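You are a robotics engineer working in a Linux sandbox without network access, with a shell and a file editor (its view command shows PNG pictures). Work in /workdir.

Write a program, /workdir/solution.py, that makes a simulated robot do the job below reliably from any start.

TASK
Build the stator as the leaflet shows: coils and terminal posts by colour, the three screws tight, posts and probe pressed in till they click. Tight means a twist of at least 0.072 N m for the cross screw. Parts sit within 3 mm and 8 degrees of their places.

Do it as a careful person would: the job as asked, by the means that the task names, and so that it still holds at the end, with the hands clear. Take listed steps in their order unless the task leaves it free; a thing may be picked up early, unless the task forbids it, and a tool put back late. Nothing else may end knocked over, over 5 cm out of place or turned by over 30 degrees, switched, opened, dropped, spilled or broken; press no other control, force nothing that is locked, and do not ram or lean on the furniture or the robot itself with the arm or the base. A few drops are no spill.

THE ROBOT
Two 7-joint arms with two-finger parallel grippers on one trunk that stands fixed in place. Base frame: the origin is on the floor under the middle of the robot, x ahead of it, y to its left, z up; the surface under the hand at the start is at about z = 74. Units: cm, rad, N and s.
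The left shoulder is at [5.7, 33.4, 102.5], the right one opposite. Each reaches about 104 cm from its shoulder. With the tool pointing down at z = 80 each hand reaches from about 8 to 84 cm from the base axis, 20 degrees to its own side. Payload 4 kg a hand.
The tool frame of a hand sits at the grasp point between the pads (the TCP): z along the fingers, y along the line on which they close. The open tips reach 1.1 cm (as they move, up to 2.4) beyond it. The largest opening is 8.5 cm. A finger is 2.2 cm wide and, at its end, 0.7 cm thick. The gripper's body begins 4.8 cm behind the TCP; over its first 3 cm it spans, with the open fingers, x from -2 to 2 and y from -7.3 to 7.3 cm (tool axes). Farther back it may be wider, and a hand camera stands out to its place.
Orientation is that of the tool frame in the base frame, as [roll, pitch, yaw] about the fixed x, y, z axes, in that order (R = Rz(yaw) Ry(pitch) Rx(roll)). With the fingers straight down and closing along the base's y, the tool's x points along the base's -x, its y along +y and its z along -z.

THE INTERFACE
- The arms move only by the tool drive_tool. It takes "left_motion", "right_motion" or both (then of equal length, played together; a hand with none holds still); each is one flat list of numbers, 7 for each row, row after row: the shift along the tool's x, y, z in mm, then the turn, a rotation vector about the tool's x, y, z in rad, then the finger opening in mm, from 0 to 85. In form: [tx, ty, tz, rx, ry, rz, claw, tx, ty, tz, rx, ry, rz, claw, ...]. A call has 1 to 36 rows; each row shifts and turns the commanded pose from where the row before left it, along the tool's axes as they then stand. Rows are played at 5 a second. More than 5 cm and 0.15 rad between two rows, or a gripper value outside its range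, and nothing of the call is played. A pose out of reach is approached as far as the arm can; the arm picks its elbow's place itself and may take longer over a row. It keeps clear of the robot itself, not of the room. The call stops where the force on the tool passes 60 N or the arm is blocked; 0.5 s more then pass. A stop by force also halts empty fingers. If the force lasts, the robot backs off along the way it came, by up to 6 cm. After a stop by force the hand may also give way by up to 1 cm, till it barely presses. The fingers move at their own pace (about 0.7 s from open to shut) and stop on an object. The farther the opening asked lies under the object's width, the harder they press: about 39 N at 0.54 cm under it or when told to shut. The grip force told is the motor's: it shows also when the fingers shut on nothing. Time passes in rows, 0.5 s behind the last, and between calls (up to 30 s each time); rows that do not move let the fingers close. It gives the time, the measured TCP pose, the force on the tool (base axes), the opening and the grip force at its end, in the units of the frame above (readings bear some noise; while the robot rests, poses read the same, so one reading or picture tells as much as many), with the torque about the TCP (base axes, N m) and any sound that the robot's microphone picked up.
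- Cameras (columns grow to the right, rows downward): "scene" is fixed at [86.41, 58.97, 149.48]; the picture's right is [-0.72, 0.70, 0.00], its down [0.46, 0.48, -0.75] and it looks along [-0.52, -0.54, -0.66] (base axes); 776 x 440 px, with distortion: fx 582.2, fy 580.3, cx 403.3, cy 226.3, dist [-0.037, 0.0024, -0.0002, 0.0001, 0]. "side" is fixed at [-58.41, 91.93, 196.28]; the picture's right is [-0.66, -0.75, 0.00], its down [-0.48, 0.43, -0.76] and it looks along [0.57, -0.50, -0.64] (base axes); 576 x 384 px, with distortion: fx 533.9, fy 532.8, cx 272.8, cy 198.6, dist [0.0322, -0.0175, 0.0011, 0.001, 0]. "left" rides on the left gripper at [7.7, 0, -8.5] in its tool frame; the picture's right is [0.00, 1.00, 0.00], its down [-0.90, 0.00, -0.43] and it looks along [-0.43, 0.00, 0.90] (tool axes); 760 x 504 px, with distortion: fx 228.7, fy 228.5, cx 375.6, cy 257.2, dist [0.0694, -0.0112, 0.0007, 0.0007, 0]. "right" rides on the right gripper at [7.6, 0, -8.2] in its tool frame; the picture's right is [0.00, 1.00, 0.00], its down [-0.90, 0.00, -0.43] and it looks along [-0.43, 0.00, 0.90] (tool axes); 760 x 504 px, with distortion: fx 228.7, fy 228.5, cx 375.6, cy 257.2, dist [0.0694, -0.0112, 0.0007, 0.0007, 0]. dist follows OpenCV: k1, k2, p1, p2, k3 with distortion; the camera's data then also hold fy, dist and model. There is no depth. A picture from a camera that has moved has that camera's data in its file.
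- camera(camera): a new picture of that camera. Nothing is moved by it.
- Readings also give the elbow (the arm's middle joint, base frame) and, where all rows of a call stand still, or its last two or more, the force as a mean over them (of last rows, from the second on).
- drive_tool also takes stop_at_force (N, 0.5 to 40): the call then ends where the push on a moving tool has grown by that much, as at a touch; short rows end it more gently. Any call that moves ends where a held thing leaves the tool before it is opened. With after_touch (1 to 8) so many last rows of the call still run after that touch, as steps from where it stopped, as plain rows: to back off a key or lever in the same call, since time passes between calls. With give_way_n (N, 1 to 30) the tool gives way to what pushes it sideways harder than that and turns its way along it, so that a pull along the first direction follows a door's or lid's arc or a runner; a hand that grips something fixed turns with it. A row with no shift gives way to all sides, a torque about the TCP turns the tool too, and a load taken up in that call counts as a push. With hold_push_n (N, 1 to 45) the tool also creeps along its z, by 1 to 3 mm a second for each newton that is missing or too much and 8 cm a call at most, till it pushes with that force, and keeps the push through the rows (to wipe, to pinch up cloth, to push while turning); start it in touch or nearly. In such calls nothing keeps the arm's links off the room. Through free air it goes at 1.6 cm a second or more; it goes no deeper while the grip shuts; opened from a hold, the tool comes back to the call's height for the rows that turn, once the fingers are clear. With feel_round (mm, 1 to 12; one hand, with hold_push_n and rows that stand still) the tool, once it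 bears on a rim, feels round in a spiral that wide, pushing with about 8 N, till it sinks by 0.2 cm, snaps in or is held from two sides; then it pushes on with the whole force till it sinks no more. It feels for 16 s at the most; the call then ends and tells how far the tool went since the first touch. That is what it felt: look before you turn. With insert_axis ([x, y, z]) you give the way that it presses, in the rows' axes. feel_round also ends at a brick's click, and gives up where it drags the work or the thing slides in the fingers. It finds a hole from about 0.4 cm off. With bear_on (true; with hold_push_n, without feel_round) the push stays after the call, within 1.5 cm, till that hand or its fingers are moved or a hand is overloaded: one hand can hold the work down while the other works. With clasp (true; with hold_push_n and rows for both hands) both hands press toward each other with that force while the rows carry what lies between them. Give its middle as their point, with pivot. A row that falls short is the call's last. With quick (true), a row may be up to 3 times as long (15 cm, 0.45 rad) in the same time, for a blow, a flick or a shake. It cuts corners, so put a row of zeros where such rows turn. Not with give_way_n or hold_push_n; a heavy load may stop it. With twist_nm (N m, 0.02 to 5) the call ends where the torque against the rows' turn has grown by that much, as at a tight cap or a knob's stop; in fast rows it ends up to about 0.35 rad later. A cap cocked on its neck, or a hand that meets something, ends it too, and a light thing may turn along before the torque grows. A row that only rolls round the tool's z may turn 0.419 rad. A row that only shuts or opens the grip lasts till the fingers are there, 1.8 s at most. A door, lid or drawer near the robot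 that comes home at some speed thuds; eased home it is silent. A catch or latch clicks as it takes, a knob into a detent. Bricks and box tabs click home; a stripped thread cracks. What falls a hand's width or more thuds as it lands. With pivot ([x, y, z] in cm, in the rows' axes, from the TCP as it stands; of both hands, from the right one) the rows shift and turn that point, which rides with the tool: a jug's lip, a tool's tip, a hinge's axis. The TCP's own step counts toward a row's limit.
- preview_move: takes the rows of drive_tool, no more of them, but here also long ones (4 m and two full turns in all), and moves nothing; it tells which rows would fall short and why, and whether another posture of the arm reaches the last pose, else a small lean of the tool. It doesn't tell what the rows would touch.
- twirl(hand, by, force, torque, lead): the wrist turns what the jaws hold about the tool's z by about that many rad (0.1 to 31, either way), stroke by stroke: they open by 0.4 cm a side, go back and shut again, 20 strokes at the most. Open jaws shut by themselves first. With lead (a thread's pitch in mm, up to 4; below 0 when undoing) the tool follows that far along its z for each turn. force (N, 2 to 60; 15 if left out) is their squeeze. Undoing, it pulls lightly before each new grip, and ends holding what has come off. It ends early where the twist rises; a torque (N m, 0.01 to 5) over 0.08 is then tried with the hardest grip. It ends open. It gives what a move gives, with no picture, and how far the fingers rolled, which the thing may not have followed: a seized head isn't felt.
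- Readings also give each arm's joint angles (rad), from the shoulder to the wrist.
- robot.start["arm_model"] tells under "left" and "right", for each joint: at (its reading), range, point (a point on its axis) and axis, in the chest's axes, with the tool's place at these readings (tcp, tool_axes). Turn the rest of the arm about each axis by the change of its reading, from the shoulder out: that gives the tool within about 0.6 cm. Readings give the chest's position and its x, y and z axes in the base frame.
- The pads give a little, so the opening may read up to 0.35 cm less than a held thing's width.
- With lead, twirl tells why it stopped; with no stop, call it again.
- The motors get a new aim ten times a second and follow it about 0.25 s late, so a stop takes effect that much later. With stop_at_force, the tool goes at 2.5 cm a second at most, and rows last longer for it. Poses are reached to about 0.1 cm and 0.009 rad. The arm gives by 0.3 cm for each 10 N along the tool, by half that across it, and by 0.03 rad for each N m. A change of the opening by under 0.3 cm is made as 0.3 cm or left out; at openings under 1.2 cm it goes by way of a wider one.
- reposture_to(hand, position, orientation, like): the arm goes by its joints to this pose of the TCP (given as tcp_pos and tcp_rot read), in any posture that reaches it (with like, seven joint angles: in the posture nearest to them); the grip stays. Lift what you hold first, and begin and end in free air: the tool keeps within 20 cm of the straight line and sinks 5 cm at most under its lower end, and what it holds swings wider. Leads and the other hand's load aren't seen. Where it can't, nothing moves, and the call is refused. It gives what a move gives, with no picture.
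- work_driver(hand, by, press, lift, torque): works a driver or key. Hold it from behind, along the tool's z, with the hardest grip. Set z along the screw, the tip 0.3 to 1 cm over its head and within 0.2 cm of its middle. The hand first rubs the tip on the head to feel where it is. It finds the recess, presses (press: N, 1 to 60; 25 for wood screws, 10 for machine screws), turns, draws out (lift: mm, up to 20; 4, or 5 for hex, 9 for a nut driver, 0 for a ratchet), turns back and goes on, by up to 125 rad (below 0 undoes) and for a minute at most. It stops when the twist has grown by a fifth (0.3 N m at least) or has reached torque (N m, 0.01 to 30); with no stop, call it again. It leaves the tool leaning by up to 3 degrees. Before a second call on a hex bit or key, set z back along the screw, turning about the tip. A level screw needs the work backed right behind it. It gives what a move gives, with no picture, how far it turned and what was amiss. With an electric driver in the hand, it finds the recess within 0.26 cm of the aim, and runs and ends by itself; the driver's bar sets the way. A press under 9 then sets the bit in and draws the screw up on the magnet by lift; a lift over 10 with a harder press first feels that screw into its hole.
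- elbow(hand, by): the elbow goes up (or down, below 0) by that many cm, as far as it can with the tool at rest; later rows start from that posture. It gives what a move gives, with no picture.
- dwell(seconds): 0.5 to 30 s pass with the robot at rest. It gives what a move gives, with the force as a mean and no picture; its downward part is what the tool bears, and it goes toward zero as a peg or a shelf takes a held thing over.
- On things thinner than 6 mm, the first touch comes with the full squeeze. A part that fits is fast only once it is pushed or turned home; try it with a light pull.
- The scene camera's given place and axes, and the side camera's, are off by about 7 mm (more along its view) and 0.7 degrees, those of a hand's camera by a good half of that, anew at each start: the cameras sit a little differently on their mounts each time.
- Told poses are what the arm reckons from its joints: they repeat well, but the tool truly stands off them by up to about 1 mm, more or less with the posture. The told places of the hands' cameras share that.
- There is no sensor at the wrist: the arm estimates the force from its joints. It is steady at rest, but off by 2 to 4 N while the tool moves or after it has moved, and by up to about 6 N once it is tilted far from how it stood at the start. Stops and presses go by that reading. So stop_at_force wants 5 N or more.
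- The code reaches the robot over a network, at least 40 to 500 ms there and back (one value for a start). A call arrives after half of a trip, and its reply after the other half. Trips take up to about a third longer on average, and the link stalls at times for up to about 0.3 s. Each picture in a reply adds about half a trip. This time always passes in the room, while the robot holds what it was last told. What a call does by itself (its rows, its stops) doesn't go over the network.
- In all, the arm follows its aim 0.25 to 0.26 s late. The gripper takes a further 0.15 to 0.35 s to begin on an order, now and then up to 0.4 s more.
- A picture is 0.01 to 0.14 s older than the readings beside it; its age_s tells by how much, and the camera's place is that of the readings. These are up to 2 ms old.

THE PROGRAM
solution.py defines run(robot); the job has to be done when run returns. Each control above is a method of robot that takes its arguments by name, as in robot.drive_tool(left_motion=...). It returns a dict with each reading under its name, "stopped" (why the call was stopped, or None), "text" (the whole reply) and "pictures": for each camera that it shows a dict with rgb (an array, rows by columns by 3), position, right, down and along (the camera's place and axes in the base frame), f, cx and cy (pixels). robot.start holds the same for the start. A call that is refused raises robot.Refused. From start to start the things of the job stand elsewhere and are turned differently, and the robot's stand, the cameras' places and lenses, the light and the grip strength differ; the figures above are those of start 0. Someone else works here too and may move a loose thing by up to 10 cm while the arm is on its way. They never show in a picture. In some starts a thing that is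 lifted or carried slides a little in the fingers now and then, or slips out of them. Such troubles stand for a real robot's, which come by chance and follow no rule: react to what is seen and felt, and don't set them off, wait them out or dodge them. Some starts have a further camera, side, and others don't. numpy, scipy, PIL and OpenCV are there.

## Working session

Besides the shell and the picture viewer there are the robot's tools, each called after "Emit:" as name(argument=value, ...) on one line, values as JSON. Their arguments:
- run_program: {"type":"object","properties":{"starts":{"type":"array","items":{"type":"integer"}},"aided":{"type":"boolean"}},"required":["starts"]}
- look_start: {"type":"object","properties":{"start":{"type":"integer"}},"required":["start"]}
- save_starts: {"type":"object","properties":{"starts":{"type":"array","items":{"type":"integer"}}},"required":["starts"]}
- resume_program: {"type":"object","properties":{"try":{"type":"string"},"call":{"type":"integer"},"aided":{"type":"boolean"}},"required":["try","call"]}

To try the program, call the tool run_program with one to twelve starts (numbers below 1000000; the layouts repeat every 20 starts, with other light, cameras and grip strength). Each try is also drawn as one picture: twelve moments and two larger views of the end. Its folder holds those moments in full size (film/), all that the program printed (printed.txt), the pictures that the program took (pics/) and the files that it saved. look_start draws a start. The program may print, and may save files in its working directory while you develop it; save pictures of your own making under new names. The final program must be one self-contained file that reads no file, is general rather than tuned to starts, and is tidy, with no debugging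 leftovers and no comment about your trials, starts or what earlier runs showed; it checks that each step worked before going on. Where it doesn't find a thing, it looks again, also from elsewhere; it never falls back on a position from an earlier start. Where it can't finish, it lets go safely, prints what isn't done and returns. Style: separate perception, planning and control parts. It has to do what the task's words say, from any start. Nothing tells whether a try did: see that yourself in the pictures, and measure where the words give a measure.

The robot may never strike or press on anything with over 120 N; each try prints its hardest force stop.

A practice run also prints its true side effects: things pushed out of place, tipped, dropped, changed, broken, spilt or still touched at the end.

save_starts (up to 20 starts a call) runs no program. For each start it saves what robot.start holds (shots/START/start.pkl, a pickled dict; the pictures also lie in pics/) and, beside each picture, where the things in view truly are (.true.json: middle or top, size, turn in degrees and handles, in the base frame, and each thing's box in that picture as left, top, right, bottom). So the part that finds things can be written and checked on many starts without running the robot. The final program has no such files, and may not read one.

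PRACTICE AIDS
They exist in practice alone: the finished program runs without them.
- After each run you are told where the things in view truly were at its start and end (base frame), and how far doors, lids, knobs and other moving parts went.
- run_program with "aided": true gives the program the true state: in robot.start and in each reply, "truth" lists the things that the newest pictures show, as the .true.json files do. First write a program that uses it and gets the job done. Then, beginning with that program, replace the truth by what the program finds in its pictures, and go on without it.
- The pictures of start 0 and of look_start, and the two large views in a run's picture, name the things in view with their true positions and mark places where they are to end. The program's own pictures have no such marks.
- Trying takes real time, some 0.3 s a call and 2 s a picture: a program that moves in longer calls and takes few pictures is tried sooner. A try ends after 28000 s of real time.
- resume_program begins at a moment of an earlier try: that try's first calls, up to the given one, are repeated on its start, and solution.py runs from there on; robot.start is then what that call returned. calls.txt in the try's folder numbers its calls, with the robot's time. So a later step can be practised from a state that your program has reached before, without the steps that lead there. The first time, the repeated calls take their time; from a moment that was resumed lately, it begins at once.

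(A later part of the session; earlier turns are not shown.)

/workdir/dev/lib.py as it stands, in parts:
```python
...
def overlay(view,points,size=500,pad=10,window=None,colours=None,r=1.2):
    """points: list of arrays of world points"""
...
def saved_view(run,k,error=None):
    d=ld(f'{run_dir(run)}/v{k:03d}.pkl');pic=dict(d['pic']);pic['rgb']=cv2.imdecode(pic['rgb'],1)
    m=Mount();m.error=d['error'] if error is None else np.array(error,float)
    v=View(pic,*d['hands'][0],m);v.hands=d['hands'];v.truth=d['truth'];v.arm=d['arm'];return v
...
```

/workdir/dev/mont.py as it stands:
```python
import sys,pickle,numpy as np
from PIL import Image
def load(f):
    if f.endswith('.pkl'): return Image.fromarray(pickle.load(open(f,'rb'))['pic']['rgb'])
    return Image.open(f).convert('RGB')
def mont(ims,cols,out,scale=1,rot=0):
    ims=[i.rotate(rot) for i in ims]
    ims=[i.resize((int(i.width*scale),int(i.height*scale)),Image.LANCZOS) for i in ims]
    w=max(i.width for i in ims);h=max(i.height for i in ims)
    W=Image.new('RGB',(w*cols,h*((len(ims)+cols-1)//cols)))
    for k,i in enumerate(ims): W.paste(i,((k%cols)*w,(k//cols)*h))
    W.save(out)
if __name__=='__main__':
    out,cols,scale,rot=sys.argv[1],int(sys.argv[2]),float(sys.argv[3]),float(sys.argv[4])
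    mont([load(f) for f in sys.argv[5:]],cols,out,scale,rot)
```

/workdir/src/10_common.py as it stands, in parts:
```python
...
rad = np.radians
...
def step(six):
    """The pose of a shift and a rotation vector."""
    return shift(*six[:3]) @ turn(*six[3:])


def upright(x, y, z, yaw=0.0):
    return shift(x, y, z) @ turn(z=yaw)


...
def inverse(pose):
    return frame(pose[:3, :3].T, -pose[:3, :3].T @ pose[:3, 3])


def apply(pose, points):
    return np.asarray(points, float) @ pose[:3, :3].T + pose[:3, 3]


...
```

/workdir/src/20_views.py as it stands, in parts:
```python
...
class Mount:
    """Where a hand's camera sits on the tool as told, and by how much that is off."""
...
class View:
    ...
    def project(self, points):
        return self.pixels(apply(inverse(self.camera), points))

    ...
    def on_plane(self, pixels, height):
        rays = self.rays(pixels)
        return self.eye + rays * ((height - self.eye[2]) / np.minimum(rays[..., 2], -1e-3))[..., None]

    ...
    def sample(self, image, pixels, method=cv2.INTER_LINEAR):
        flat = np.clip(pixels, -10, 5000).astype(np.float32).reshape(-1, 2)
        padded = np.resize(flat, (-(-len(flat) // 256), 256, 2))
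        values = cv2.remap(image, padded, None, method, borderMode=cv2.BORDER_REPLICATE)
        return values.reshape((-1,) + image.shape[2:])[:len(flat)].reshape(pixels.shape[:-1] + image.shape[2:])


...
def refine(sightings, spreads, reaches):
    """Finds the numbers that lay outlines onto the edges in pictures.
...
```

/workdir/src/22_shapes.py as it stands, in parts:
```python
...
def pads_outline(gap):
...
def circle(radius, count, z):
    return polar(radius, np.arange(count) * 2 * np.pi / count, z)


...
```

Emit:
run_program(starts=[6,8,9,10,11,12,13,15,16,17,18,19], aided=true)

```text
start 6: the program ran to its end; ended at 86 s after 19 calls; force stops 0; side effects: none; picture: runs/021_start6/film.png
truly, at the start (base frame, cm): stator housing middle [68.7, 7.7, 77.3], turned -114.0 degrees; red stator coil middle [45.2, 15.4, 77.1], turned -122.0 degrees; yellow stator coil middle [68.7, 31.9, 77.1], turned 3.0 degrees; blue stator coil middle [48.0, 27.1, 77.1], turned -102.0 degrees; red stator coil middle [59.5, 33.2, 77.1], turned 26.0 degrees; yellow stator coil middle [54.2, 23.7, 77.1], turned 89.0 degrees; blue stator coil middle [55.1, 17.6, 77.1], turned 171.0 degrees; connection ring middle [50.4, -12.8, 74.9], turned 39.0 degrees; cross screw middle [71.4, -6.9, 74.3], turned -52.0 degrees; cross screw middle [73.9, -10.0, 74.4], turned 29.0 degrees; cross screw middle [68.0, -19.4, 75.4], turned -90.0 degrees; red terminal post middle [76.5, -27.1, 74.7], turned -163.0 degrees; yellow terminal post middle [83.2, -35.9, 74.7], turned 13.0 degrees; blue terminal post middle [77.3, -13.9, 74.7], turned -3.0 degrees; temperature probe middle [76.9, -32.6, 74.7], turned 25.0 degrees; cross screwdriver middle [53.9, -33.2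, 75.5], turned -30.0 degrees
truly, at the end (base frame, cm): stator housing middle [68.7, 7.7, 77.3], turned -114.0 degrees; red stator coil middle [45.2, 15.4, 77.1], turned -122.0 degrees; yellow stator coil middle [68.7, 31.9, 77.1], turned 3.0 degrees; blue stator coil middle [48.0, 27.1, 77.1], turned -102.0 degrees; red stator coil middle [59.5, 33.2, 77.1], turned 26.0 degrees; yellow stator coil middle [54.2, 23.7, 77.1], turned 89.0 degrees; blue stator coil middle [55.1, 17.6, 77.1], turned 171.0 degrees; connection ring middle [50.4, -12.8, 74.9], turned 39.0 degrees; cross screw middle [71.4, -6.9, 74.3], turned -52.0 degrees; cross screw middle [73.9, -10.0, 74.4], turned 29.0 degrees; cross screw middle [68.0, -19.4, 75.4], turned -90.0 degrees; red terminal post middle [76.5, -27.1, 74.7], turned -163.0 degrees; yellow terminal post middle [83.2, -35.9, 74.7], turned 13.0 degrees; blue terminal post middle [77.3, -13.9, 74.7], turned -3.0 degrees; temperature probe middle [76.9, -32.6, 74.7], turned 25.0 degrees; cross screwdriver middle [53.9, -33.2, 75.5], turned -30.0 degrees

start 8: the program ran to its end; ended at 106 s after 19 calls; force stops 0; side effects: none; picture: runs/021_start8/film.png
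truly, at the start (base frame, cm): stator housing middle [42.6, 3.7, 77.3], turned 180.0 degrees; red stator coil middle [33.2, 16.4, 77.1], turned 84.0 degrees; yellow stator coil middle [41.6, 28.2, 77.1], turned 142.0 degrees; blue stator coil middle [28.3, 41.5, 77.1], turned -82.0 degrees; red stator coil middle [39.3, 35.1, 77.1], turned -66.0 degrees; yellow stator coil middle [42.0, 20.1, 77.1], turned 167.0 degrees; blue stator coil middle [32.1, 31.2, 77.1], turned 165.0 degrees; connection ring middle [35.3, -16.6, 74.9], turned 81.0 degrees; cross screw middle [60.7, -16.7, 74.3], turned -131.0 degrees; cross screw middle [53.8, -4.2, 74.3], turned -2.0 degrees; cross screw middle [44.9, -14.2, 74.3], turned -70.0 degrees; red terminal post middle [67.2, -27.5, 74.7], turned -93.0 degrees; yellow terminal post middle [48.5, -30.9, 74.7], turned -95.0 degrees; blue terminal post middle [58.9, -23.3, 74.7], turned 22.0 degrees; temperature probe middle [56.2, -44.9, 74.7], turned 16.0 degrees; cross screwdriver middle [35.4, -29.5, 75.5], turned 7.0 degrees
truly, at the end (base frame, cm): stator housing middle [42.6, 3.7, 77.3], turned 180.0 degrees; red stator coil middle [33.2, 16.4, 77.1], turned 84.0 degrees; yellow stator coil middle [41.6, 28.2, 77.1], turned 142.0 degrees; blue stator coil middle [28.3, 41.5, 77.1], turned -82.0 degrees; red stator coil middle [39.3, 35.1, 77.1], turned -66.0 degrees; yellow stator coil middle [42.0, 20.1, 77.1], turned 167.0 degrees; blue stator coil middle [32.1, 31.2, 77.1], turned 165.0 degrees; connection ring middle [35.3, -16.6, 74.9], turned 81.0 degrees; cross screw middle [60.7, -16.7, 74.3], turned -131.0 degrees; cross screw middle [53.8, -4.2, 74.3], turned -2.0 degrees; cross screw middle [44.9, -14.2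, 74.3], turned -70.0 degrees; red terminal post middle [67.2, -27.5, 74.7], turned -93.0 degrees; yellow terminal post middle [48.5, -30.9, 74.7], turned -95.0 degrees; blue terminal post middle [58.9, -23.3, 74.7], turned 22.0 degrees; temperature probe middle [56.2, -44.9, 74.7], turned 16.0 degrees; cross screwdriver middle [35.4, -29.5, 75.5], turned 7.0 degrees

start 9: the program ran to its end; ended at 88 s after 19 calls; force stops 0; side effects: none; picture: runs/021_start9/film.png
truly, at the start (base frame, cm): stator housing middle [41.6, 5.4, 77.3], turned -152.0 degrees; red stator coil middle [28.9, 19.9, 77.1], turned -28.0 degrees; yellow stator coil middle [49.6, 26.5, 77.1], turned 104.0 degrees; blue stator coil middle [38.9, 37.9, 77.1], turned 179.0 degrees; red stator coil middle [57.5, 28.5, 77.1], turned -81.0 degrees; yellow stator coil middle [47.1, 19.3, 77.1], turned -147.0 degrees; blue stator coil middle [35.7, 31.0, 77.1], turned -33.0 degrees; connection ring middle [33.8, -13.1, 74.9], turned -83.0 degrees; cross screw middle [67.4, -10.3, 74.3], turned 26.0 degrees; cross screw middle [59.6, -6.6, 74.3], turned -75.0 degrees; cross screw middle [56.4, -18.2, 74.3], turned 37.0 degrees; red terminal post middle [66.5, -32.5, 74.7], turned 23.0 degrees; yellow terminal post middle [66.4, -14.6, 74.7], turned -123.0 degrees; blue terminal post middle [73.1, -10.8, 74.7], turned 127.0 degrees; temperature probe middle [39.8, -38.4, 74.7], turned -129.0 degrees; leaflet middle [72.4, 15.8, 87.3], turned -91.0 degrees
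truly, at the end (base frame, cm): stator housing middle [41.6, 5.4, 77.3], turned -152.0 degrees; red stator coil middle [28.9, 19.9, 77.1], turned -28.0 degrees; yellow stator coil middle [49.6, 26.5, 77.1], turned 104.0 degrees; blue stator coil middle [38.9, 37.9, 77.1], turned 179.0 degrees; red stator coil middle [57.5, 28.5, 77.1], turned -81.0 degrees; yellow stator coil middle [47.1, 19.3, 77.1], turned -147.0 degrees; blue stator coil middle [35.7, 31.0, 77.1], turned -33.0 degrees; connection ring middle [33.8, -13.1, 74.9], turned -83.0 degrees; cross screw middle [67.4, -10.3, 74.3], turned 26.0 degrees; cross screw middle [59.6, -6.6, 74.3], turned -75.0 degrees; cross screw middle [56.4, -18.2, 74.3], turned 37.0 degrees; red terminal post middle [66.5, -32.5, 74.7], turned 23.0 degrees; yellow terminal post middle [66.4, -14.6, 74.7], turned -123.0 degrees; blue terminal post middle [73.1, -10.8, 74.7], turned 127.0 degrees; temperature probe middle [39.8, -38.4, 74.7], turned -129.0 degrees; cross screwdriver middle [35.9, -28.6, 75.5], turned -21.0 degrees

start 10: the program ran to its end; ended at 85 s after 19 calls; force stops 0; side effects: none; picture: runs/021_start10/film.png
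truly, at the start (base frame, cm): stator housing middle [58.9, 3.5, 77.3], turned 177.0 degrees; red stator coil middle [40.7, 4.4, 77.1], turned -141.0 degrees; yellow stator coil middle [38.2, 13.5, 77.1], turned 158.0 degrees; blue stator coil middle [31.1, 31.4, 77.1], turned -121.0 degrees; red stator coil middle [56.2, 36.0, 77.1], turned -146.0 degrees; yellow stator coil middle [43.8, 11.8, 77.1], turned -166.0 degrees; blue stator coil middle [38.8, 23.1, 77.1], turned 133.0 degrees; connection ring middle [41.6, -8.4, 74.9], turned -102.0 degrees; cross screw middle [56.0, -9.2, 74.4], turned 133.0 degrees; cross screw middle [45.6, -18.5, 74.3], turned -129.0 degrees; cross screw middle [61.4, -10.0, 74.3], turned -46.0 degrees; red terminal post middle [68.7, -25.6, 74.7], turned -89.0 degrees; yellow terminal post middle [72.0, -31.7, 74.7], turned -145.0 degrees; blue terminal post middle [51.7, -29.9, 74.7], turned -1.0 degrees; temperature probe middle [66.9, -45.8, 74.7], turned 48.0 degrees; cross screwdriver middle [45.1, -36.8, 75.5], turned -14.0 degrees
truly, at the end (base frame, cm): stator housing middle [58.9, 3.5, 77.3], turned 177.0 degrees; red stator coil middle [40.7, 4.4, 77.1], turned -141.0 degrees; yellow stator coil middle [38.2, 13.5, 77.1], turned 158.0 degrees; blue stator coil middle [31.1, 31.4, 77.1], turned -121.0 degrees; red stator coil middle [56.2, 36.0, 77.1], turned -146.0 degrees; yellow stator coil middle [43.8, 11.8, 77.1], turned -166.0 degrees; blue stator coil middle [38.8, 23.1, 77.1], turned 133.0 degrees; connection ring middle [41.6, -8.4, 74.9], turned -102.0 degrees; cross screw middle [56.0, -9.2, 74.4], turned 133.0 degrees; cross screw middle [45.6, -18.5, 74.3], turned -129.0 degrees; cross screw middle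 [61.4, -10.0, 74.3], turned -46.0 degrees; red terminal post middle [68.7, -25.6, 74.7], turned -89.0 degrees; yellow terminal post middle [72.0, -31.7, 74.7], turned -145.0 degrees; blue terminal post middle [51.7, -29.9, 74.7], turned -1.0 degrees; temperature probe middle [66.9, -45.8, 74.7], turned 48.0 degrees; cross screwdriver middle [45.1, -36.8, 75.5], turned -14.0 degrees

start 11: the program ran to its end; ended at 72 s after 19 calls; force stops 0; side effects: none; picture: runs/021_start11/film.png
truly, at the start (base frame, cm): stator housing middle [37.1, -8.2, 77.3], turned 13.0 degrees; red stator coil middle [28.7, 8.0, 77.1], turned -60.0 degrees; yellow stator coil middle [47.1, 17.6, 77.1], turned -27.0 degrees; blue stator coil middle [30.9, 27.7, 77.1], turned -159.0 degrees; red stator coil middle [53.4, 24.1, 77.1], turned -99.0 degrees; yellow stator coil middle [46.4, 7.5, 77.1], turned -33.0 degrees; blue stator coil middle [39.9, 5.3, 77.1], turned 149.0 degrees; connection ring middle [36.2, -29.6, 74.9], turned 28.0 degrees; cross screw middle [58.2, -25.9, 74.3], turned -94.0 degrees; cross screw middle [53.0, -25.8, 75.4], turned -90.0 degrees; cross screw middle [47.2, -38.7, 74.3], turned 39.0 degrees; red terminal post middle [64.6, -34.0, 74.7], turned 84.0 degrees; yellow terminal post middle [59.1, -40.4, 74.7], turned 24.0 degrees; blue terminal post middle [58.7, -35.9, 74.7], turned 34.0 degrees; temperature probe middle [54.1, -51.9, 74.7], turned -98.0 degrees; cross screwdriver middle [38.8, -45.2, 75.5], turned 9.0 degrees
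truly, at the end (base frame, cm): stator housing middle [37.1, -8.2, 77.3], turned 13.0 degrees; red stator coil middle [28.7, 8.0, 77.1], turned -60.0 degrees; yellow stator coil middle [47.1, 17.6, 77.1], turned -27.0 degrees; blue stator coil middle [30.9, 27.7, 77.1], turned -159.0 degrees; red stator coil middle [53.4, 24.1, 77.1], turned -99.0 degrees; yellow stator coil middle [46.4, 7.5, 77.1], turned -33.0 degrees; blue stator coil middle [39.9, 5.3, 77.1], turned 149.0 degrees; connection ring middle [36.2, -29.6, 74.9], turned 28.0 degrees; cross screw middle [58.2, -25.9, 74.3], turned -94.0 degrees; cross screw middle [53.0, -25.8, 75.4], turned -90.0 degrees; cross screw middle [47.2, -38.7, 74.3], turned 39.0 degrees; red terminal post middle [64.6, -34.0, 74.7], turned 84.0 degrees; yellow terminal post middle [59.1, -40.4, 74.7], turned 24.0 degrees; blue terminal post middle [58.7, -35.9, 74.7], turned 34.0 degrees; temperature probe middle [54.1, -51.9, 74.7], turned -98.0 degrees; cross screwdriver middle [38.8, -45.2, 75.5], turned 9.0 degrees

start 12: the program ran to its end; ended at 91 s after 19 calls; force stops 0; side effects: none; picture: runs/021_start12/film.png
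truly, at the start (base frame, cm): stator housing middle [50.3, 2.5, 77.3], turned -11.0 degrees; red stator coil middle [46.3, 15.2, 77.1], turned -17.0 degrees; yellow stator coil middle [49.3, 33.0, 77.1], turned 30.0 degrees; blue stator coil middle [49.7, 22.3, 77.1], turned -177.0 degrees; red stator coil middle [68.6, 33.9, 77.1], turned 44.0 degrees; yellow stator coil middle [61.1, 22.1, 77.1], turned -142.0 degrees; blue stator coil middle [40.1, 23.3, 77.1], turned -113.0 degrees; connection ring middle [45.1, -22.1, 74.9], turned 173.0 degrees; cross screw middle [57.6, -9.2, 74.3], turned -86.0 degrees; cross screw middle [57.0, -14.5, 74.3], turned -77.0 degrees; cross screw middle [57.5, -23.4, 74.3], turned -128.0 degrees; red terminal post middle [63.0, -26.6, 76.1], turned -90.0 degrees; yellow terminal post middle [52.1, -44.4, 74.7], turned -154.0 degrees; blue terminal post middle [77.9, -25.0, 74.7], turned 25.0 degrees; temperature probe middle [69.1, -37.6, 74.7], turned 33.0 degrees; cross screwdriver middle [44.9, -35.3, 75.5], turned -4.0 degrees
truly, at the end (base frame, cm): stator housing middle [50.3, 2.5, 77.3], turned -11.0 degrees; red stator coil middle [46.3, 15.2, 77.1], turned -17.0 degrees; yellow stator coil middle [49.3, 33.0, 77.1], turned 30.0 degrees; blue stator coil middle [49.7, 22.3, 77.1], turned -177.0 degrees; red stator coil middle [68.6, 33.9, 77.1], turned 44.0 degrees; yellow stator coil middle [61.1, 22.1, 77.1], turned -142.0 degrees; blue stator coil middle [40.1, 23.3, 77.1], turned -113.0 degrees; connection ring middle [45.1, -22.1, 74.9], turned 173.0 degrees; cross screw middle [57.6, -9.2, 74.3], turned -86.0 degrees; cross screw middle [57.0, -14.5, 74.3], turned -77.0 degrees; cross screw middle [57.5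, -23.4, 74.3], turned -128.0 degrees; red terminal post middle [63.0, -26.6, 76.1], turned -90.0 degrees; yellow terminal post middle [52.1, -44.4, 74.7], turned -154.0 degrees; blue terminal post middle [77.9, -25.0, 74.7], turned 25.0 degrees; temperature probe middle [69.1, -37.6, 74.7], turned 33.0 degrees; cross screwdriver middle [44.9, -35.3, 75.5], turned -4.0 degrees

start 13: the program ran to its end; ended at 92 s after 19 calls; force stops 0; side effects: none; picture: runs/021_start13/film.png
truly, at the start (base frame, cm): stator housing middle [29.3, 4.2, 77.3], turned 169.0 degrees; red stator coil middle [42.0, 12.6, 77.1], turned 154.0 degrees; yellow stator coil middle [44.8, 34.7, 77.1], turned -61.0 degrees; blue stator coil middle [33.0, 47.3, 77.1], turned -59.0 degrees; red stator coil middle [45.6, 44.2, 77.1], turned -19.0 degrees; yellow stator coil middle [41.9, 28.0, 77.1], turned -162.0 degrees; blue stator coil middle [23.8, 34.1, 77.1], turned -128.0 degrees; connection ring middle [28.5, -15.8, 74.9], turned 25.0 degrees; cross screw middle [39.4, -8.3, 74.3], turned 93.0 degrees; cross screw middle [48.0, -15.8, 75.4], turned -90.0 degrees; cross screw middle [40.9, -25.9, 74.3], turned 14.0 degrees; red terminal post middle [42.0, -22.1, 74.7], turned -2.0 degrees; yellow terminal post middle [62.6, -25.3, 74.7], turned -72.0 degrees; blue terminal post middle [56.8, -20.9, 74.7], turned -48.0 degrees; temperature probe middle [45.9, -40.8, 74.7], turned 68.0 degrees; leaflet middle [63.4, 6.9, 87.3], turned -85.0 degrees
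truly, at the end (base frame, cm): stator housing middle [29.3, 4.2, 77.3], turned 169.0 degrees; red stator coil middle [42.0, 12.6, 77.1], turned 154.0 degrees; yellow stator coil middle [44.8, 34.7, 77.1], turned -61.0 degrees; blue stator coil middle [33.0, 47.3, 77.1], turned -59.0 degrees; red stator coil middle [45.6, 44.2, 77.1], turned -19.0 degrees; yellow stator coil middle [41.9, 28.0, 77.1], turned -162.0 degrees; blue stator coil middle [23.8, 34.1, 77.1], turned -128.0 degrees; connection ring middle [28.5, -15.8, 74.9], turned 25.0 degrees; cross screw middle [39.4, -8.3, 74.3], turned 93.0 degrees; cross screw middle [48.0, -15.8, 75.4], turned -90.0 degrees; cross screw middle [40.9, -25.9, 74.3], turned 14.0 degrees; red terminal post middle [42.0, -22.1, 74.7], turned -2.0 degrees; yellow terminal post middle [62.6, -25.3, 74.7], turned -72.0 degrees; blue terminal post middle [56.8, -20.9, 74.7], turned -48.0 degrees; temperature probe middle [45.9, -40.8, 74.7], turned 68.0 degrees; cross screwdriver middle [30.7, -35.2, 75.5], turned 0.0 degrees

start 15: the program ran to its end; ended at 91 s after 19 calls; force stops 0; side effects: none; picture: runs/021_start15/film.png
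truly, at the start (base frame, cm): stator housing middle [48.2, 1.8, 77.3], turned -113.0 degrees; red stator coil middle [36.7, 20.8, 77.1], turned 36.0 degrees; yellow stator coil middle [53.7, 18.1, 77.1], turned 35.0 degrees; blue stator coil middle [31.3, 50.2, 77.1], turned -22.0 degrees; red stator coil middle [32.7, 37.6, 77.1], turned 107.0 degrees; yellow stator coil middle [46.2, 23.6, 77.1], turned -160.0 degrees; blue stator coil middle [40.8, 31.2, 77.1], turned -90.0 degrees; connection ring middle [36.2, -21.0, 74.9], turned 172.0 degrees; cross screw middle [61.4, 2.0, 74.3], turned 21.0 degrees; cross screw middle [63.1, -12.9, 74.3], turned 3.0 degrees; cross screw middle [63.7, -4.8, 74.3], turned -17.0 degrees; red terminal post middle [62.6, -26.9, 74.7], turned -71.0 degrees; yellow terminal post middle [69.3, -23.0, 74.7], turned 4.0 degrees; blue terminal post middle [63.6, -21.2, 74.7], turned 22.0 degrees; temperature probe middle [51.4, -39.4, 74.7], turned 73.0 degrees; leaflet middle [76.7, 5.6, 87.3], turned -93.0 degrees
truly, at the end (base frame, cm): stator housing middle [48.2, 1.8, 77.3], turned -113.0 degrees; red stator coil middle [36.7, 20.8, 77.1], turned 36.0 degrees; yellow stator coil middle [53.7, 18.1, 77.1], turned 35.0 degrees; blue stator coil middle [31.3, 50.2, 77.1], turned -22.0 degrees; red stator coil middle [32.7, 37.6, 77.1], turned 107.0 degrees; yellow stator coil middle [46.2, 23.6, 77.1], turned -160.0 degrees; blue stator coil middle [40.8, 31.2, 77.1], turned -90.0 degrees; connection ring middle [36.2, -21.0, 74.9], turned 172.0 degrees; cross screw middle [61.4, 2.0, 74.3], turned 21.0 degrees; cross screw middle [63.1, -12.9, 74.3], turned 3.0 degrees; cross screw middle [63.7, -4.8, 74.3], turned -17.0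 degrees; red terminal post middle [62.6, -26.9, 74.7], turned -71.0 degrees; yellow terminal post middle [69.3, -23.0, 74.7], turned 4.0 degrees; blue terminal post middle [63.6, -21.2, 74.7], turned 22.0 degrees; temperature probe middle [51.4, -39.4, 74.7], turned 73.0 degrees; cross screwdriver middle [37.9, -34.7, 75.5], turned 6.0 degrees

start 16: the program ran to its end; ended at 93 s after 19 calls; force stops 0; side effects: none; picture: runs/021_start16/film.png
truly, at the start (base frame, cm): stator housing middle [67.6, -3.0, 77.3], turned -69.0 degrees; red stator coil middle [48.9, 2.6, 77.1], turned 75.0 degrees; yellow stator coil middle [50.0, 26.3, 77.1], turned -164.0 degrees; blue stator coil middle [58.9, 36.0, 77.1], turned 87.0 degrees; red stator coil middle [69.3, 32.6, 77.1], turned -166.0 degrees; yellow stator coil middle [58.5, 13.7, 77.1], turned 46.0 degrees; blue stator coil middle [43.4, 27.4, 77.1], turned -158.0 degrees; connection ring middle [47.7, -20.2, 74.9], turned 168.0 degrees; cross screw middle [53.8, -3.2, 74.3], turned -140.0 degrees; cross screw middle [60.4, -18.1, 74.3], turned -122.0 degrees; cross screw middle [63.0, -25.0, 74.3], turned 115.0 degrees; red terminal post middle [62.0, -32.8, 74.7], turned -160.0 degrees; yellow terminal post middle [57.5, -31.9, 74.7], turned -80.0 degrees; blue terminal post middle [76.8, -29.2, 74.7], turned -160.0 degrees; temperature probe middle [57.7, -25.4, 74.7], turned -180.0 degrees; cross screwdriver middle [50.4, -41.0, 75.5], turned -14.0 degrees
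truly, at the end (base frame, cm): stator housing middle [67.6, -3.0, 77.3], turned -69.0 degrees; red stator coil middle [48.9, 2.6, 77.1], turned 75.0 degrees; yellow stator coil middle [50.0, 26.3, 77.1], turned -164.0 degrees; blue stator coil middle [58.9, 36.0, 77.1], turned 87.0 degrees; red stator coil middle [69.3, 32.6, 77.1], turned -166.0 degrees; yellow stator coil middle [58.5, 13.7, 77.1], turned 46.0 degrees; blue stator coil middle [43.4, 27.4, 77.1], turned -158.0 degrees; connection ring middle [47.7, -20.2, 74.9], turned 168.0 degrees; cross screw middle [53.8, -3.2, 74.3], turned -140.0 degrees; cross screw middle [60.4, -18.1, 74.3], turned -122.0 degrees; cross screw middle [63.0, -25.0, 74.3], turned 115.0 degrees; red terminal post middle [62.0, -32.8, 74.7], turned -160.0 degrees; yellow terminal post middle [57.5, -31.9, 74.7], turned -80.0 degrees; blue terminal post middle [76.8, -29.2, 74.7], turned -160.0 degrees; temperature probe middle [57.7, -25.4, 74.7], turned -180.0 degrees; cross screwdriver middle [50.4, -41.0, 75.5], turned -14.0 degrees

start 17: the program ran to its end; ended at 85 s after 19 calls; force stops 0; side effects: none; picture: runs/021_start17/film.png
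truly, at the start (base frame, cm): stator housing middle [56.9, 1.6, 77.3], turned -16.0 degrees; red stator coil middle [44.7, 14.9, 77.1], turned -134.0 degrees; yellow stator coil middle [56.1, 29.1, 77.1], turned 111.0 degrees; blue stator coil middle [38.9, 41.0, 77.1], turned 0.0 degrees; red stator coil middle [61.7, 41.9, 77.1], turned 63.0 degrees; yellow stator coil middle [41.4, 8.1, 77.1], turned 31.0 degrees; blue stator coil middle [45.0, 29.0, 77.1], turned -112.0 degrees; connection ring middle [43.4, -16.9, 74.9], turned 20.0 degrees; cross screw middle [72.8, -17.4, 74.3], turned -104.0 degrees; cross screw middle [71.0, -11.4, 74.3], turned 30.0 degrees; cross screw middle [67.8, -19.7, 74.4], turned 118.0 degrees; red terminal post middle [50.9, -35.3, 74.7], turned 171.0 degrees; yellow terminal post middle [45.3, -42.3, 74.7], turned -56.0 degrees; blue terminal post middle [63.0, -23.0, 76.1], turned -90.0 degrees; temperature probe middle [68.9, -36.6, 74.7], turned 141.0 degrees; cross screwdriver middle [50.4, -28.9, 75.5], turned 1.0 degrees
truly, at the end (base frame, cm): stator housing middle [56.9, 1.6, 77.3], turned -16.0 degrees; red stator coil middle [44.7, 14.9, 77.1], turned -134.0 degrees; yellow stator coil middle [56.1, 29.1, 77.1], turned 111.0 degrees; blue stator coil middle [38.9, 41.0, 77.1], turned 0.0 degrees; red stator coil middle [61.7, 41.9, 77.1], turned 63.0 degrees; yellow stator coil middle [41.4, 8.1, 77.1], turned 31.0 degrees; blue stator coil middle [45.0, 29.0, 77.1], turned -112.0 degrees; connection ring middle [43.4, -16.9, 74.9], turned 20.0 degrees; cross screw middle [72.8, -17.4, 74.3], turned -104.0 degrees; cross screw middle [71.0, -11.4, 74.3], turned 30.0 degrees; cross screw middle [67.8, -19.7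, 74.4], turned 118.0 degrees; red terminal post middle [50.9, -35.3, 74.7], turned 171.0 degrees; yellow terminal post middle [45.3, -42.3, 74.7], turned -56.0 degrees; blue terminal post middle [63.0, -23.0, 76.1], turned -90.0 degrees; temperature probe middle [68.9, -36.6, 74.7], turned 141.0 degrees; cross screwdriver middle [50.4, -28.9, 75.5], turned 1.0 degrees

start 18: the program ran to its end; ended at 73 s after 19 calls; force stops 0; side effects: none; picture: runs/021_start18/film.png
truly, at the start (base frame, cm): stator housing middle [57.5, -9.9, 77.3], turned 175.0 degrees; red stator coil middle [43.2, -4.4, 77.1], turned 62.0 degrees; yellow stator coil middle [67.4, 14.2, 77.1], turned 33.0 degrees; blue stator coil middle [54.9, 28.0, 77.1], turned -65.0 degrees; red stator coil middle [57.5, 19.5, 77.1], turned -134.0 degrees; yellow stator coil middle [63.5, 3.6, 77.1], turned -67.0 degrees; blue stator coil middle [43.0, 5.3, 77.1], turned -28.0 degrees; connection ring middle [38.0, -29.9, 74.9], turned -71.0 degrees; cross screw middle [70.8, -13.9, 74.3], turned -48.0 degrees; cross screw middle [58.1, -32.5, 74.3], turned -112.0 degrees; cross screw middle [69.2, -29.1, 74.3], turned -39.0 degrees; red terminal post middle [73.2, -45.6, 74.7], turned 41.0 degrees; yellow terminal post middle [71.5, -50.6, 74.7], turned -109.0 degrees; blue terminal post middle [57.4, -37.0, 74.7], turned -163.0 degrees; temperature probe middle [67.1, -58.9, 74.7], turned -89.0 degrees; cross screwdriver middle [46.4, -46.2, 75.5], turned -8.0 degrees
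truly, at the end (base frame, cm): stator housing middle [57.5, -9.9, 77.3], turned 175.0 degrees; red stator coil middle [43.2, -4.4, 77.1], turned 62.0 degrees; yellow stator coil middle [67.4, 14.2, 77.1], turned 33.0 degrees; blue stator coil middle [54.9, 28.0, 77.1], turned -65.0 degrees; red stator coil middle [57.5, 19.5, 77.1], turned -134.0 degrees; yellow stator coil middle [63.5, 3.6, 77.1], turned -67.0 degrees; blue stator coil middle [43.0, 5.3, 77.1], turned -28.0 degrees; connection ring middle [38.0, -29.9, 74.9], turned -71.0 degrees; cross screw middle [70.8, -13.9, 74.3], turned -48.0 degrees; cross screw middle [58.1, -32.5, 74.3], turned -112.0 degrees; cross screw middle [69.2, -29.1, 74.3], turned -39.0 degrees; red terminal post middle [73.2, -45.6, 74.7], turned 41.0 degrees; yellow terminal post middle [71.5, -50.6, 74.7], turned -109.0 degrees; blue terminal post middle [57.4, -37.0, 74.7], turned -163.0 degrees; temperature probe middle [67.1, -58.9, 74.7], turned -89.0 degrees; cross screwdriver middle [46.4, -46.2, 75.5], turned -8.0 degrees

start 19: the program ran to its end; ended at 86 s after 19 calls; force stops 0; side effects: none; picture: runs/021_start19/film.png
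truly, at the start (base frame, cm): stator housing middle [62.7, 6.9, 77.3], turned -101.0 degrees; red stator coil middle [43.9, 12.2, 77.1], turned -130.0 degrees; yellow stator coil middle [66.0, 23.1, 77.1], turned 44.0 degrees; blue stator coil middle [53.9, 28.6, 77.1], turned 21.0 degrees; red stator coil middle [55.8, 37.8, 77.1], turned -9.0 degrees; yellow stator coil middle [54.0, 18.9, 77.1], turned -105.0 degrees; blue stator coil middle [45.4, 27.6, 77.1], turned 109.0 degrees; connection ring middle [44.0, -17.3, 74.9], turned 69.0 degrees; cross screw middle [52.4, -4.5, 74.3], turned -5.0 degrees; cross screw middle [57.3, -12.2, 74.3], turned -172.0 degrees; cross screw middle [70.6, -11.8, 74.3], turned 72.0 degrees; red terminal post middle [76.0, -15.0, 74.7], turned 173.0 degrees; yellow terminal post middle [81.0, -22.2, 74.7], turned -74.0 degrees; blue terminal post middle [67.8, -20.0, 74.7], turned -87.0 degrees; temperature probe middle [68.3, -36.3, 74.7], turned -51.0 degrees; cross screwdriver middle [45.4, -35.4, 75.5], turned 18.0 degrees
truly, at the end (base frame, cm): stator housing middle [62.7, 6.9, 77.3], turned -101.0 degrees; red stator coil middle [43.9, 12.2, 77.1], turned -130.0 degrees; yellow stator coil middle [66.0, 23.1, 77.1], turned 44.0 degrees; blue stator coil middle [53.9, 28.6, 77.1], turned 21.0 degrees; red stator coil middle [55.8, 37.8, 77.1], turned -9.0 degrees; yellow stator coil middle [54.0, 18.9, 77.1], turned -105.0 degrees; blue stator coil middle [45.4, 27.6, 77.1], turned 109.0 degrees; connection ring middle [44.0, -17.3, 74.9], turned 69.0 degrees; cross screw middle [52.4, -4.5, 74.3], turned -5.0 degrees; cross screw middle [57.3, -12.2, 74.3], turned -172.0 degrees; cross screw middle [70.6,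 -11.8, 74.3], turned 72.0 degrees; red terminal post middle [76.0, -15.0, 74.7], turned 173.0 degrees; yellow terminal post middle [81.0, -22.2, 74.7], turned -74.0 degrees; blue terminal post middle [67.8, -20.0, 74.7], turned -87.0 degrees; temperature probe middle [68.3, -36.3, 74.7], turned -51.0 degrees; cross screwdriver middle [45.4, -35.4, 75.5], turned 18.0 degrees
```

```bash
cd /workdir; ls runs/021_start6; du -sh runs; df -h . | tail -1; cd dev; cat > t7.py <<'E'
from lib import *
ims=[Image.fromarray(np.clip(saved_view('/workdir/runs/020_start4',k).image,0,255).astype(np.uint8)) for k in (1,2,5,6,7,8)]
mont(ims,2,'/workdir/tmp/a.png',.8)
E
python t7.py
```

```text
calls.txt
film
film.png
pics
printed.txt
solution.py
v001.pkl
v002.pkl
v003.pkl
v004.pkl
v005.pkl
v006.pkl
v007.pkl
v008.pkl
454M	runs
/dev/vda        252G  2.0G   80G   3% /
```

View /workdir/tmp/a.png

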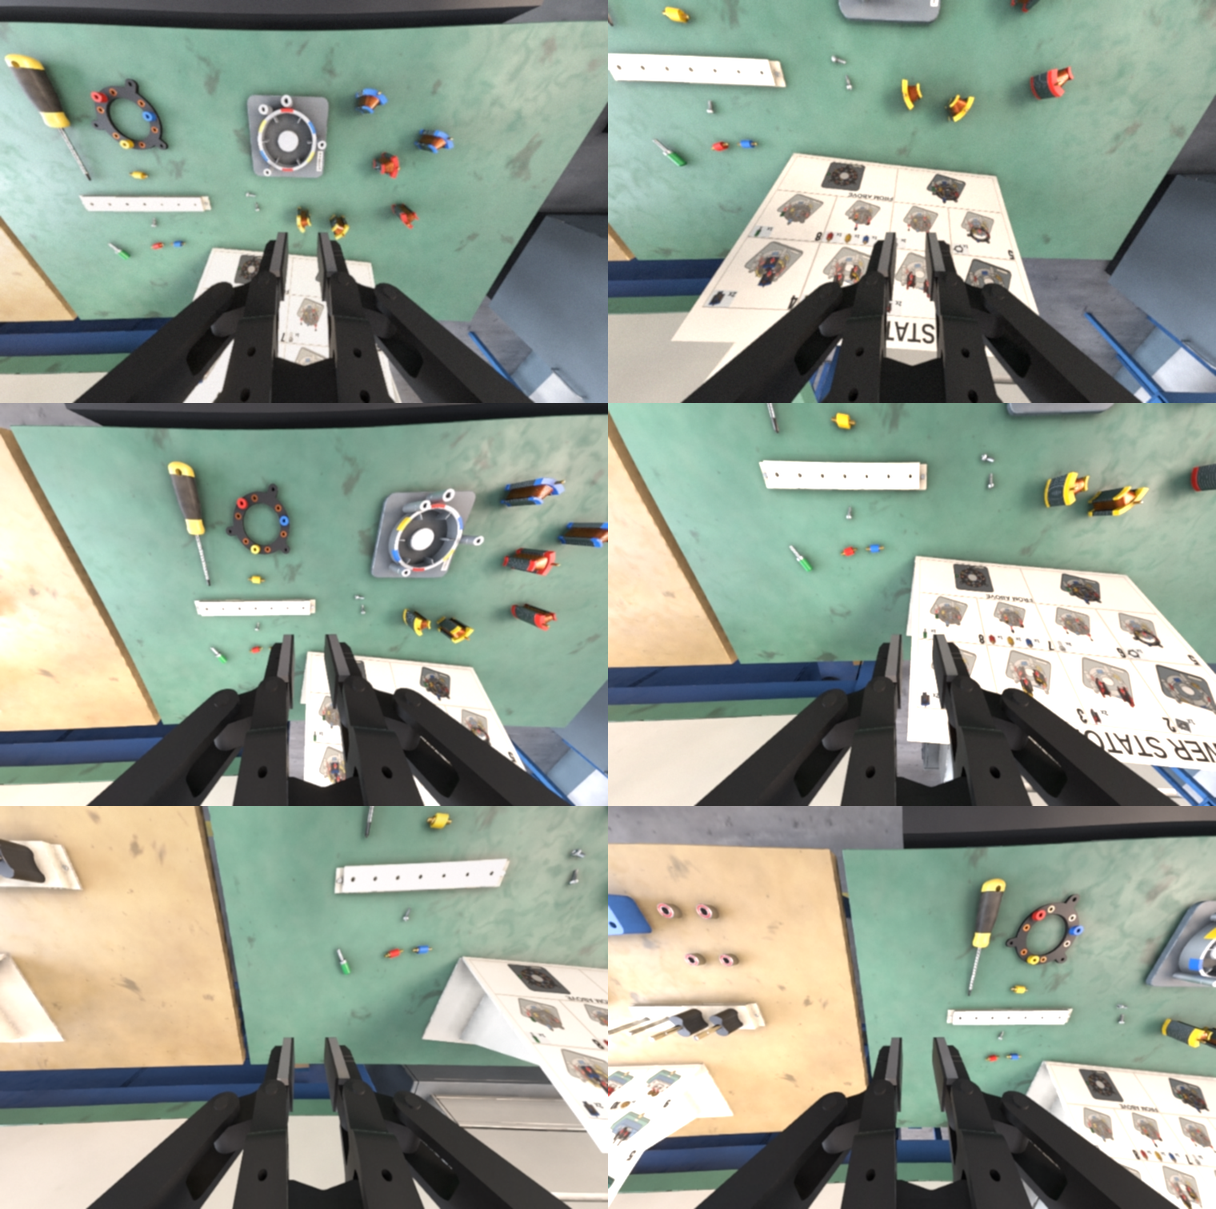

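```bash
cd /workdir
cd dev; cat >> lib.py <<'E'
SURVEYS={int(d.split('start')[1]):d for d in glob.glob('/workdir/runs/02[01]_start*')}
def survey(s,calibrated=True):
    vs=[saved_view(SURVEYS[s],k) for k in range(1,9)]
    for g in (vs[:4],vs[4:]):
        m=Mount()
        for v in g: v.mount=m
        if calibrated:
            m.error,sh,_=refine([(v,pads_outline(v.gap),lambda six,v=v: inverse(v.told@step(six))@v.tool,False) for v in g],[.5,.5,.8,0,0,0],(12,8,5,3,2,1.5)); m.share=sh
    return vs
def all_truth(vs):
    return list({(t['name'],tuple(t['centre'])):t for v in vs for t in v.truth}.values())
E
cat > t7.py <<'E'
from lib import *
vs=survey(4); Lf=inverse(upright(72.7,8.6,74,rad(-6)))
print([ (v.mount.error,v.mount.share) for v in vs[::4]])
for k,p in ((6,(385,192.5)),(6,(650,216)),(2,(231,191)),(2,(486,221)),(7,(529,291))): print(apply(Lf,vs[k-1].on_plane(p,74)))
for k,p in ((6,(374,422)),(2,(79,426))): print(apply(Lf,vs[k-1].on_plane(p,100.5)))
# rack: top view
def topview(v,c,z,hx,hy,res=.03):
    xs=np.arange(-hx,hx,res);ys=np.arange(-hy,hy,res)
    P=np.stack(np.broadcast_arrays(c[0]+xs[:,None],c[1]+ys[None,:],z),-1)
    im=np.clip(v.sample(v.image,v.project(P),cv2.INTER_CUBIC),0,255).astype(np.uint8).copy()
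    for y in range(-int(hy),int(hy)+1):
        for x in range(-int(hx),int(hx)+1): cv2.circle(im,(int((y+hy)/res),int((x+hx)/res)),1+(x==0 or y==0),(255,0,255),-1)
    return Image.fromarray(im)
ims=[topview(v,(53,-28),75.3,3,15) for v in survey(0)[5:8]]
R0=Mount();R0.error=np.array([.19,.38,-1.2,-.001,-.002,-.005])
print(sorted(glob.glob('/workdir/runs/006_start0/*.pkl')))
mont(ims,1,'/workdir/tmp/a.png')
for s in sorted(SURVEYS): 
    vs=survey(s);print(s,vs[0].mount.error[:3],round(vs[0].mount.share,2),vs[4].mount.error[:3],round(vs[4].mount.share,2),len(all_truth(vs)),[(t['centre'][:2],t['yaw']) for t in all_truth(vs) if t['name']=='leaflet'],vs[0].focal[0])
E
python t7.py
```

```text
[(array([-0.057, -0.402, -0.061,  0.   ,  0.   ,  0.   ]), np.float64(0.9068878970664755)), (array([-0.577, -0.209,  0.815,  0.   ,  0.   ,  0.   ]), np.float64(0.7390829989385225))]
[ -9.422 -20.83    0.   ]
[-9.599 22.141  0.   ]
[ -9.817 -21.294   0.   ]
[-9.303 21.862  0.   ]
[  9.556 -20.263   0.   ]
[  5.509 -20.905  26.5  ]
[  5.186 -21.056  26.5  ]
['/workdir/runs/006_start0/c0.pkl', '/workdir/runs/006_start0/c1.pkl', '/workdir/runs/006_start0/c2.pkl', '/workdir/runs/006_start0/c3.pkl', '/workdir/runs/006_start0/c4.pkl', '/workdir/runs/006_start0/c5.pkl', '/workdir/runs/006_start0/c6.pkl', '/workdir/runs/006_start0/g0.pkl', '/workdir/runs/006_start0/g14.pkl', '/workdir/runs/006_start0/g20.pkl', '/workdir/runs/006_start0/g28.pkl', '/workdir/runs/006_start0/g40.pkl', '/workdir/runs/006_start0/g60.pkl', '/workdir/runs/006_start0/g85.pkl', '/workdir/runs/006_start0/g9.pkl', '/workdir/runs/006_start0/h0.pkl', '/workdir/runs/006_start0/h1.pkl', '/workdir/runs/006_start0/h2.pkl', '/workdir/runs/006_start0/h3.pkl', '/workdir/runs/006_start0/h4.pkl', '/workdir/runs/006_start0/h5.pkl',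 '/workdir/runs/006_start0/h6.pkl', '/workdir/runs/006_start0/k0.pkl', '/workdir/runs/006_start0/k1.pkl', '/workdir/runs/006_start0/k2.pkl', '/workdir/runs/006_start0/k3.pkl', '/workdir/runs/006_start0/p0.pkl', '/workdir/runs/006_start0/p1.pkl', '/workdir/runs/006_start0/p2.pkl', '/workdir/runs/006_start0/p3.pkl', '/workdir/runs/006_start0/r0.pkl', '/workdir/runs/006_start0/r1.pkl', '/workdir/runs/006_start0/r2.pkl', '/workdir/runs/006_start0/r3.pkl', '/workdir/runs/006_start0/r4.pkl', '/workdir/runs/006_start0/s0.pkl', '/workdir/runs/006_start0/s1.pkl', '/workdir/runs/006_start0/s2.pkl']
0 [-0.389  0.249 -0.647] 0.95 [ 0.157  0.38  -1.348] 0.94 17 [([77.1, -10.8], -82.0)] 228.7
1 [0.275 0.16  0.064] 0.89 [0.203 0.038 0.543] 0.94 17 [([83.7, -0.2], -89.0)] 228.7
2 [-0.152 -0.208  0.785] 0.85 [0.134 0.099 0.242] 0.86 17 [([83.3, 3.6], -91.0)] 228.7
3 [ 0.235  0.001 -0.158] 0.92 [ 0.197 -0.167  0.559] 0.94 17 [([77.1, 5.8], -89.0)] 228.7
4 [-0.057 -0.402 -0.061] 0.91 [-0.577 -0.209  0.815] 0.74 17 [([72.7, 8.6], -96.0)] 228.7
5 [-0.087 -0.162 -0.45 ] 0.92 [-0.277 -0.168 -0.145] 0.99 16 [] 228.7
6 [ 0.114 -0.066 -1.09 ] 0.44 [-0.059  0.113 -0.177] 0.95 16 [] 228.7
8 [-0.434 -0.123 -0.728] 0.96 [ 0.507  0.059 -0.364] 0.96 17 [([70.7, 11.0], -101.0)] 228.7
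9 [-0.668 -0.824 -1.926] 0.41 [ 0.363 -0.474 -0.298] 0.93 17 [([72.4, 15.8], -91.0)] 228.7
10 [ 0.159  0.208 -1.588] 0.93 [0.154 0.152 0.421] 0.91 17 [([83.2, 3.8], -91.0)] 228.7
11 [-0.001 -0.001  0.47 ] 0.91 [0.074 0.071 0.051] 0.88 17 [([72.2, -7.2], -89.0)] 228.7
12 [ 0.297 -0.319 -0.499] 0.98 [-0.089 -0.038 -0.124] 0.94 17 [([82.4, 4.8], -78.0)] 228.7
13 [ 0.207 -0.067  1.169] 0.87 [0.047 0.035 0.202] 0.82 17 [([63.4, 6.9], -85.0)] 228.7
15 [ 0.481  0.292 -0.754] 0.88 [-0.023 -0.219  0.204] 0.92 17 [([76.7, 5.6], -93.0)] 228.7
16 [ 0.07   0.389 -0.25 ] 0.97 [-0.166  0.434  0.262] 0.94 17 [([93.2, 3.7], -82.0)] 228.7
17 [0.096 0.045 0.278] 0.93 [0.523 0.124 0.213] 0.94 17 [([85.8, 4.1], -91.0)] 228.7
18 [0.145 0.262 0.433] 0.9 [-0.182  0.174 -0.918] 0.89 17 [([87.0, -3.0], -82.0)] 228.7
19 [0.401 0.182 0.446] 0.93 [-0.458  0.242 -0.053] 1.0 17 [([85.0, 11.9], -86.0)] 228.7
```

View /workdir/tmp/a.png

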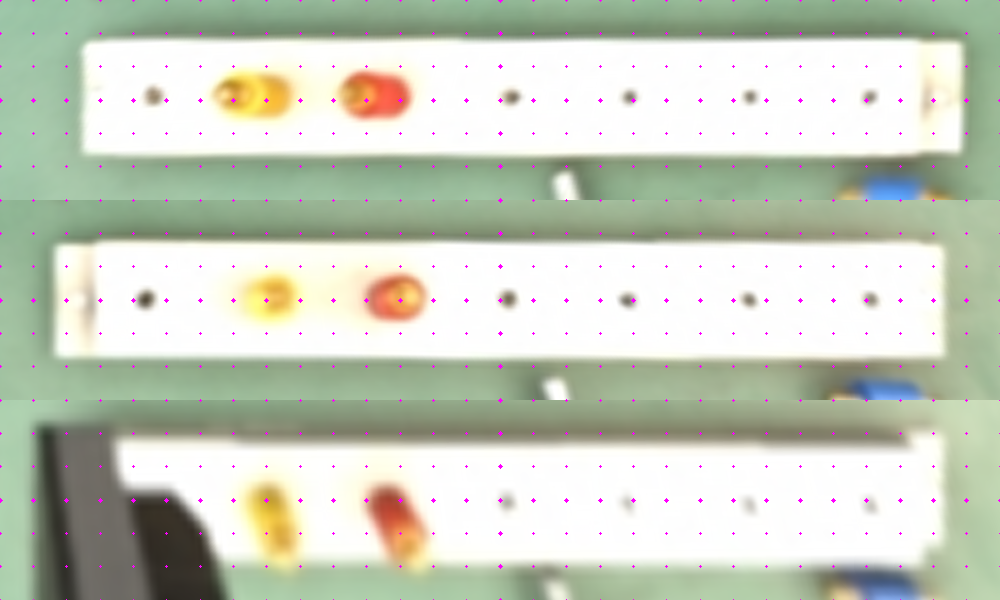

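```bash
cd /workdir/dev; cat > t7.py <<'E'
from lib import *
ims=[]
for s,c in ((6,(68,-19.4,75.8)),(11,(53,-25.8,75.8)),(13,(48,-15.8,75.8))):
    for v in survey(s)[4:]:
        p=v.project(np.array(c)); ims.append(overlay(v,[],260,window=(p[0]-35,p[1]-22,p[0]+35,p[1]+22)))
mont(ims,4,'/workdir/tmp/a.png')
E
python t7.py
```

```text
(no output)
```

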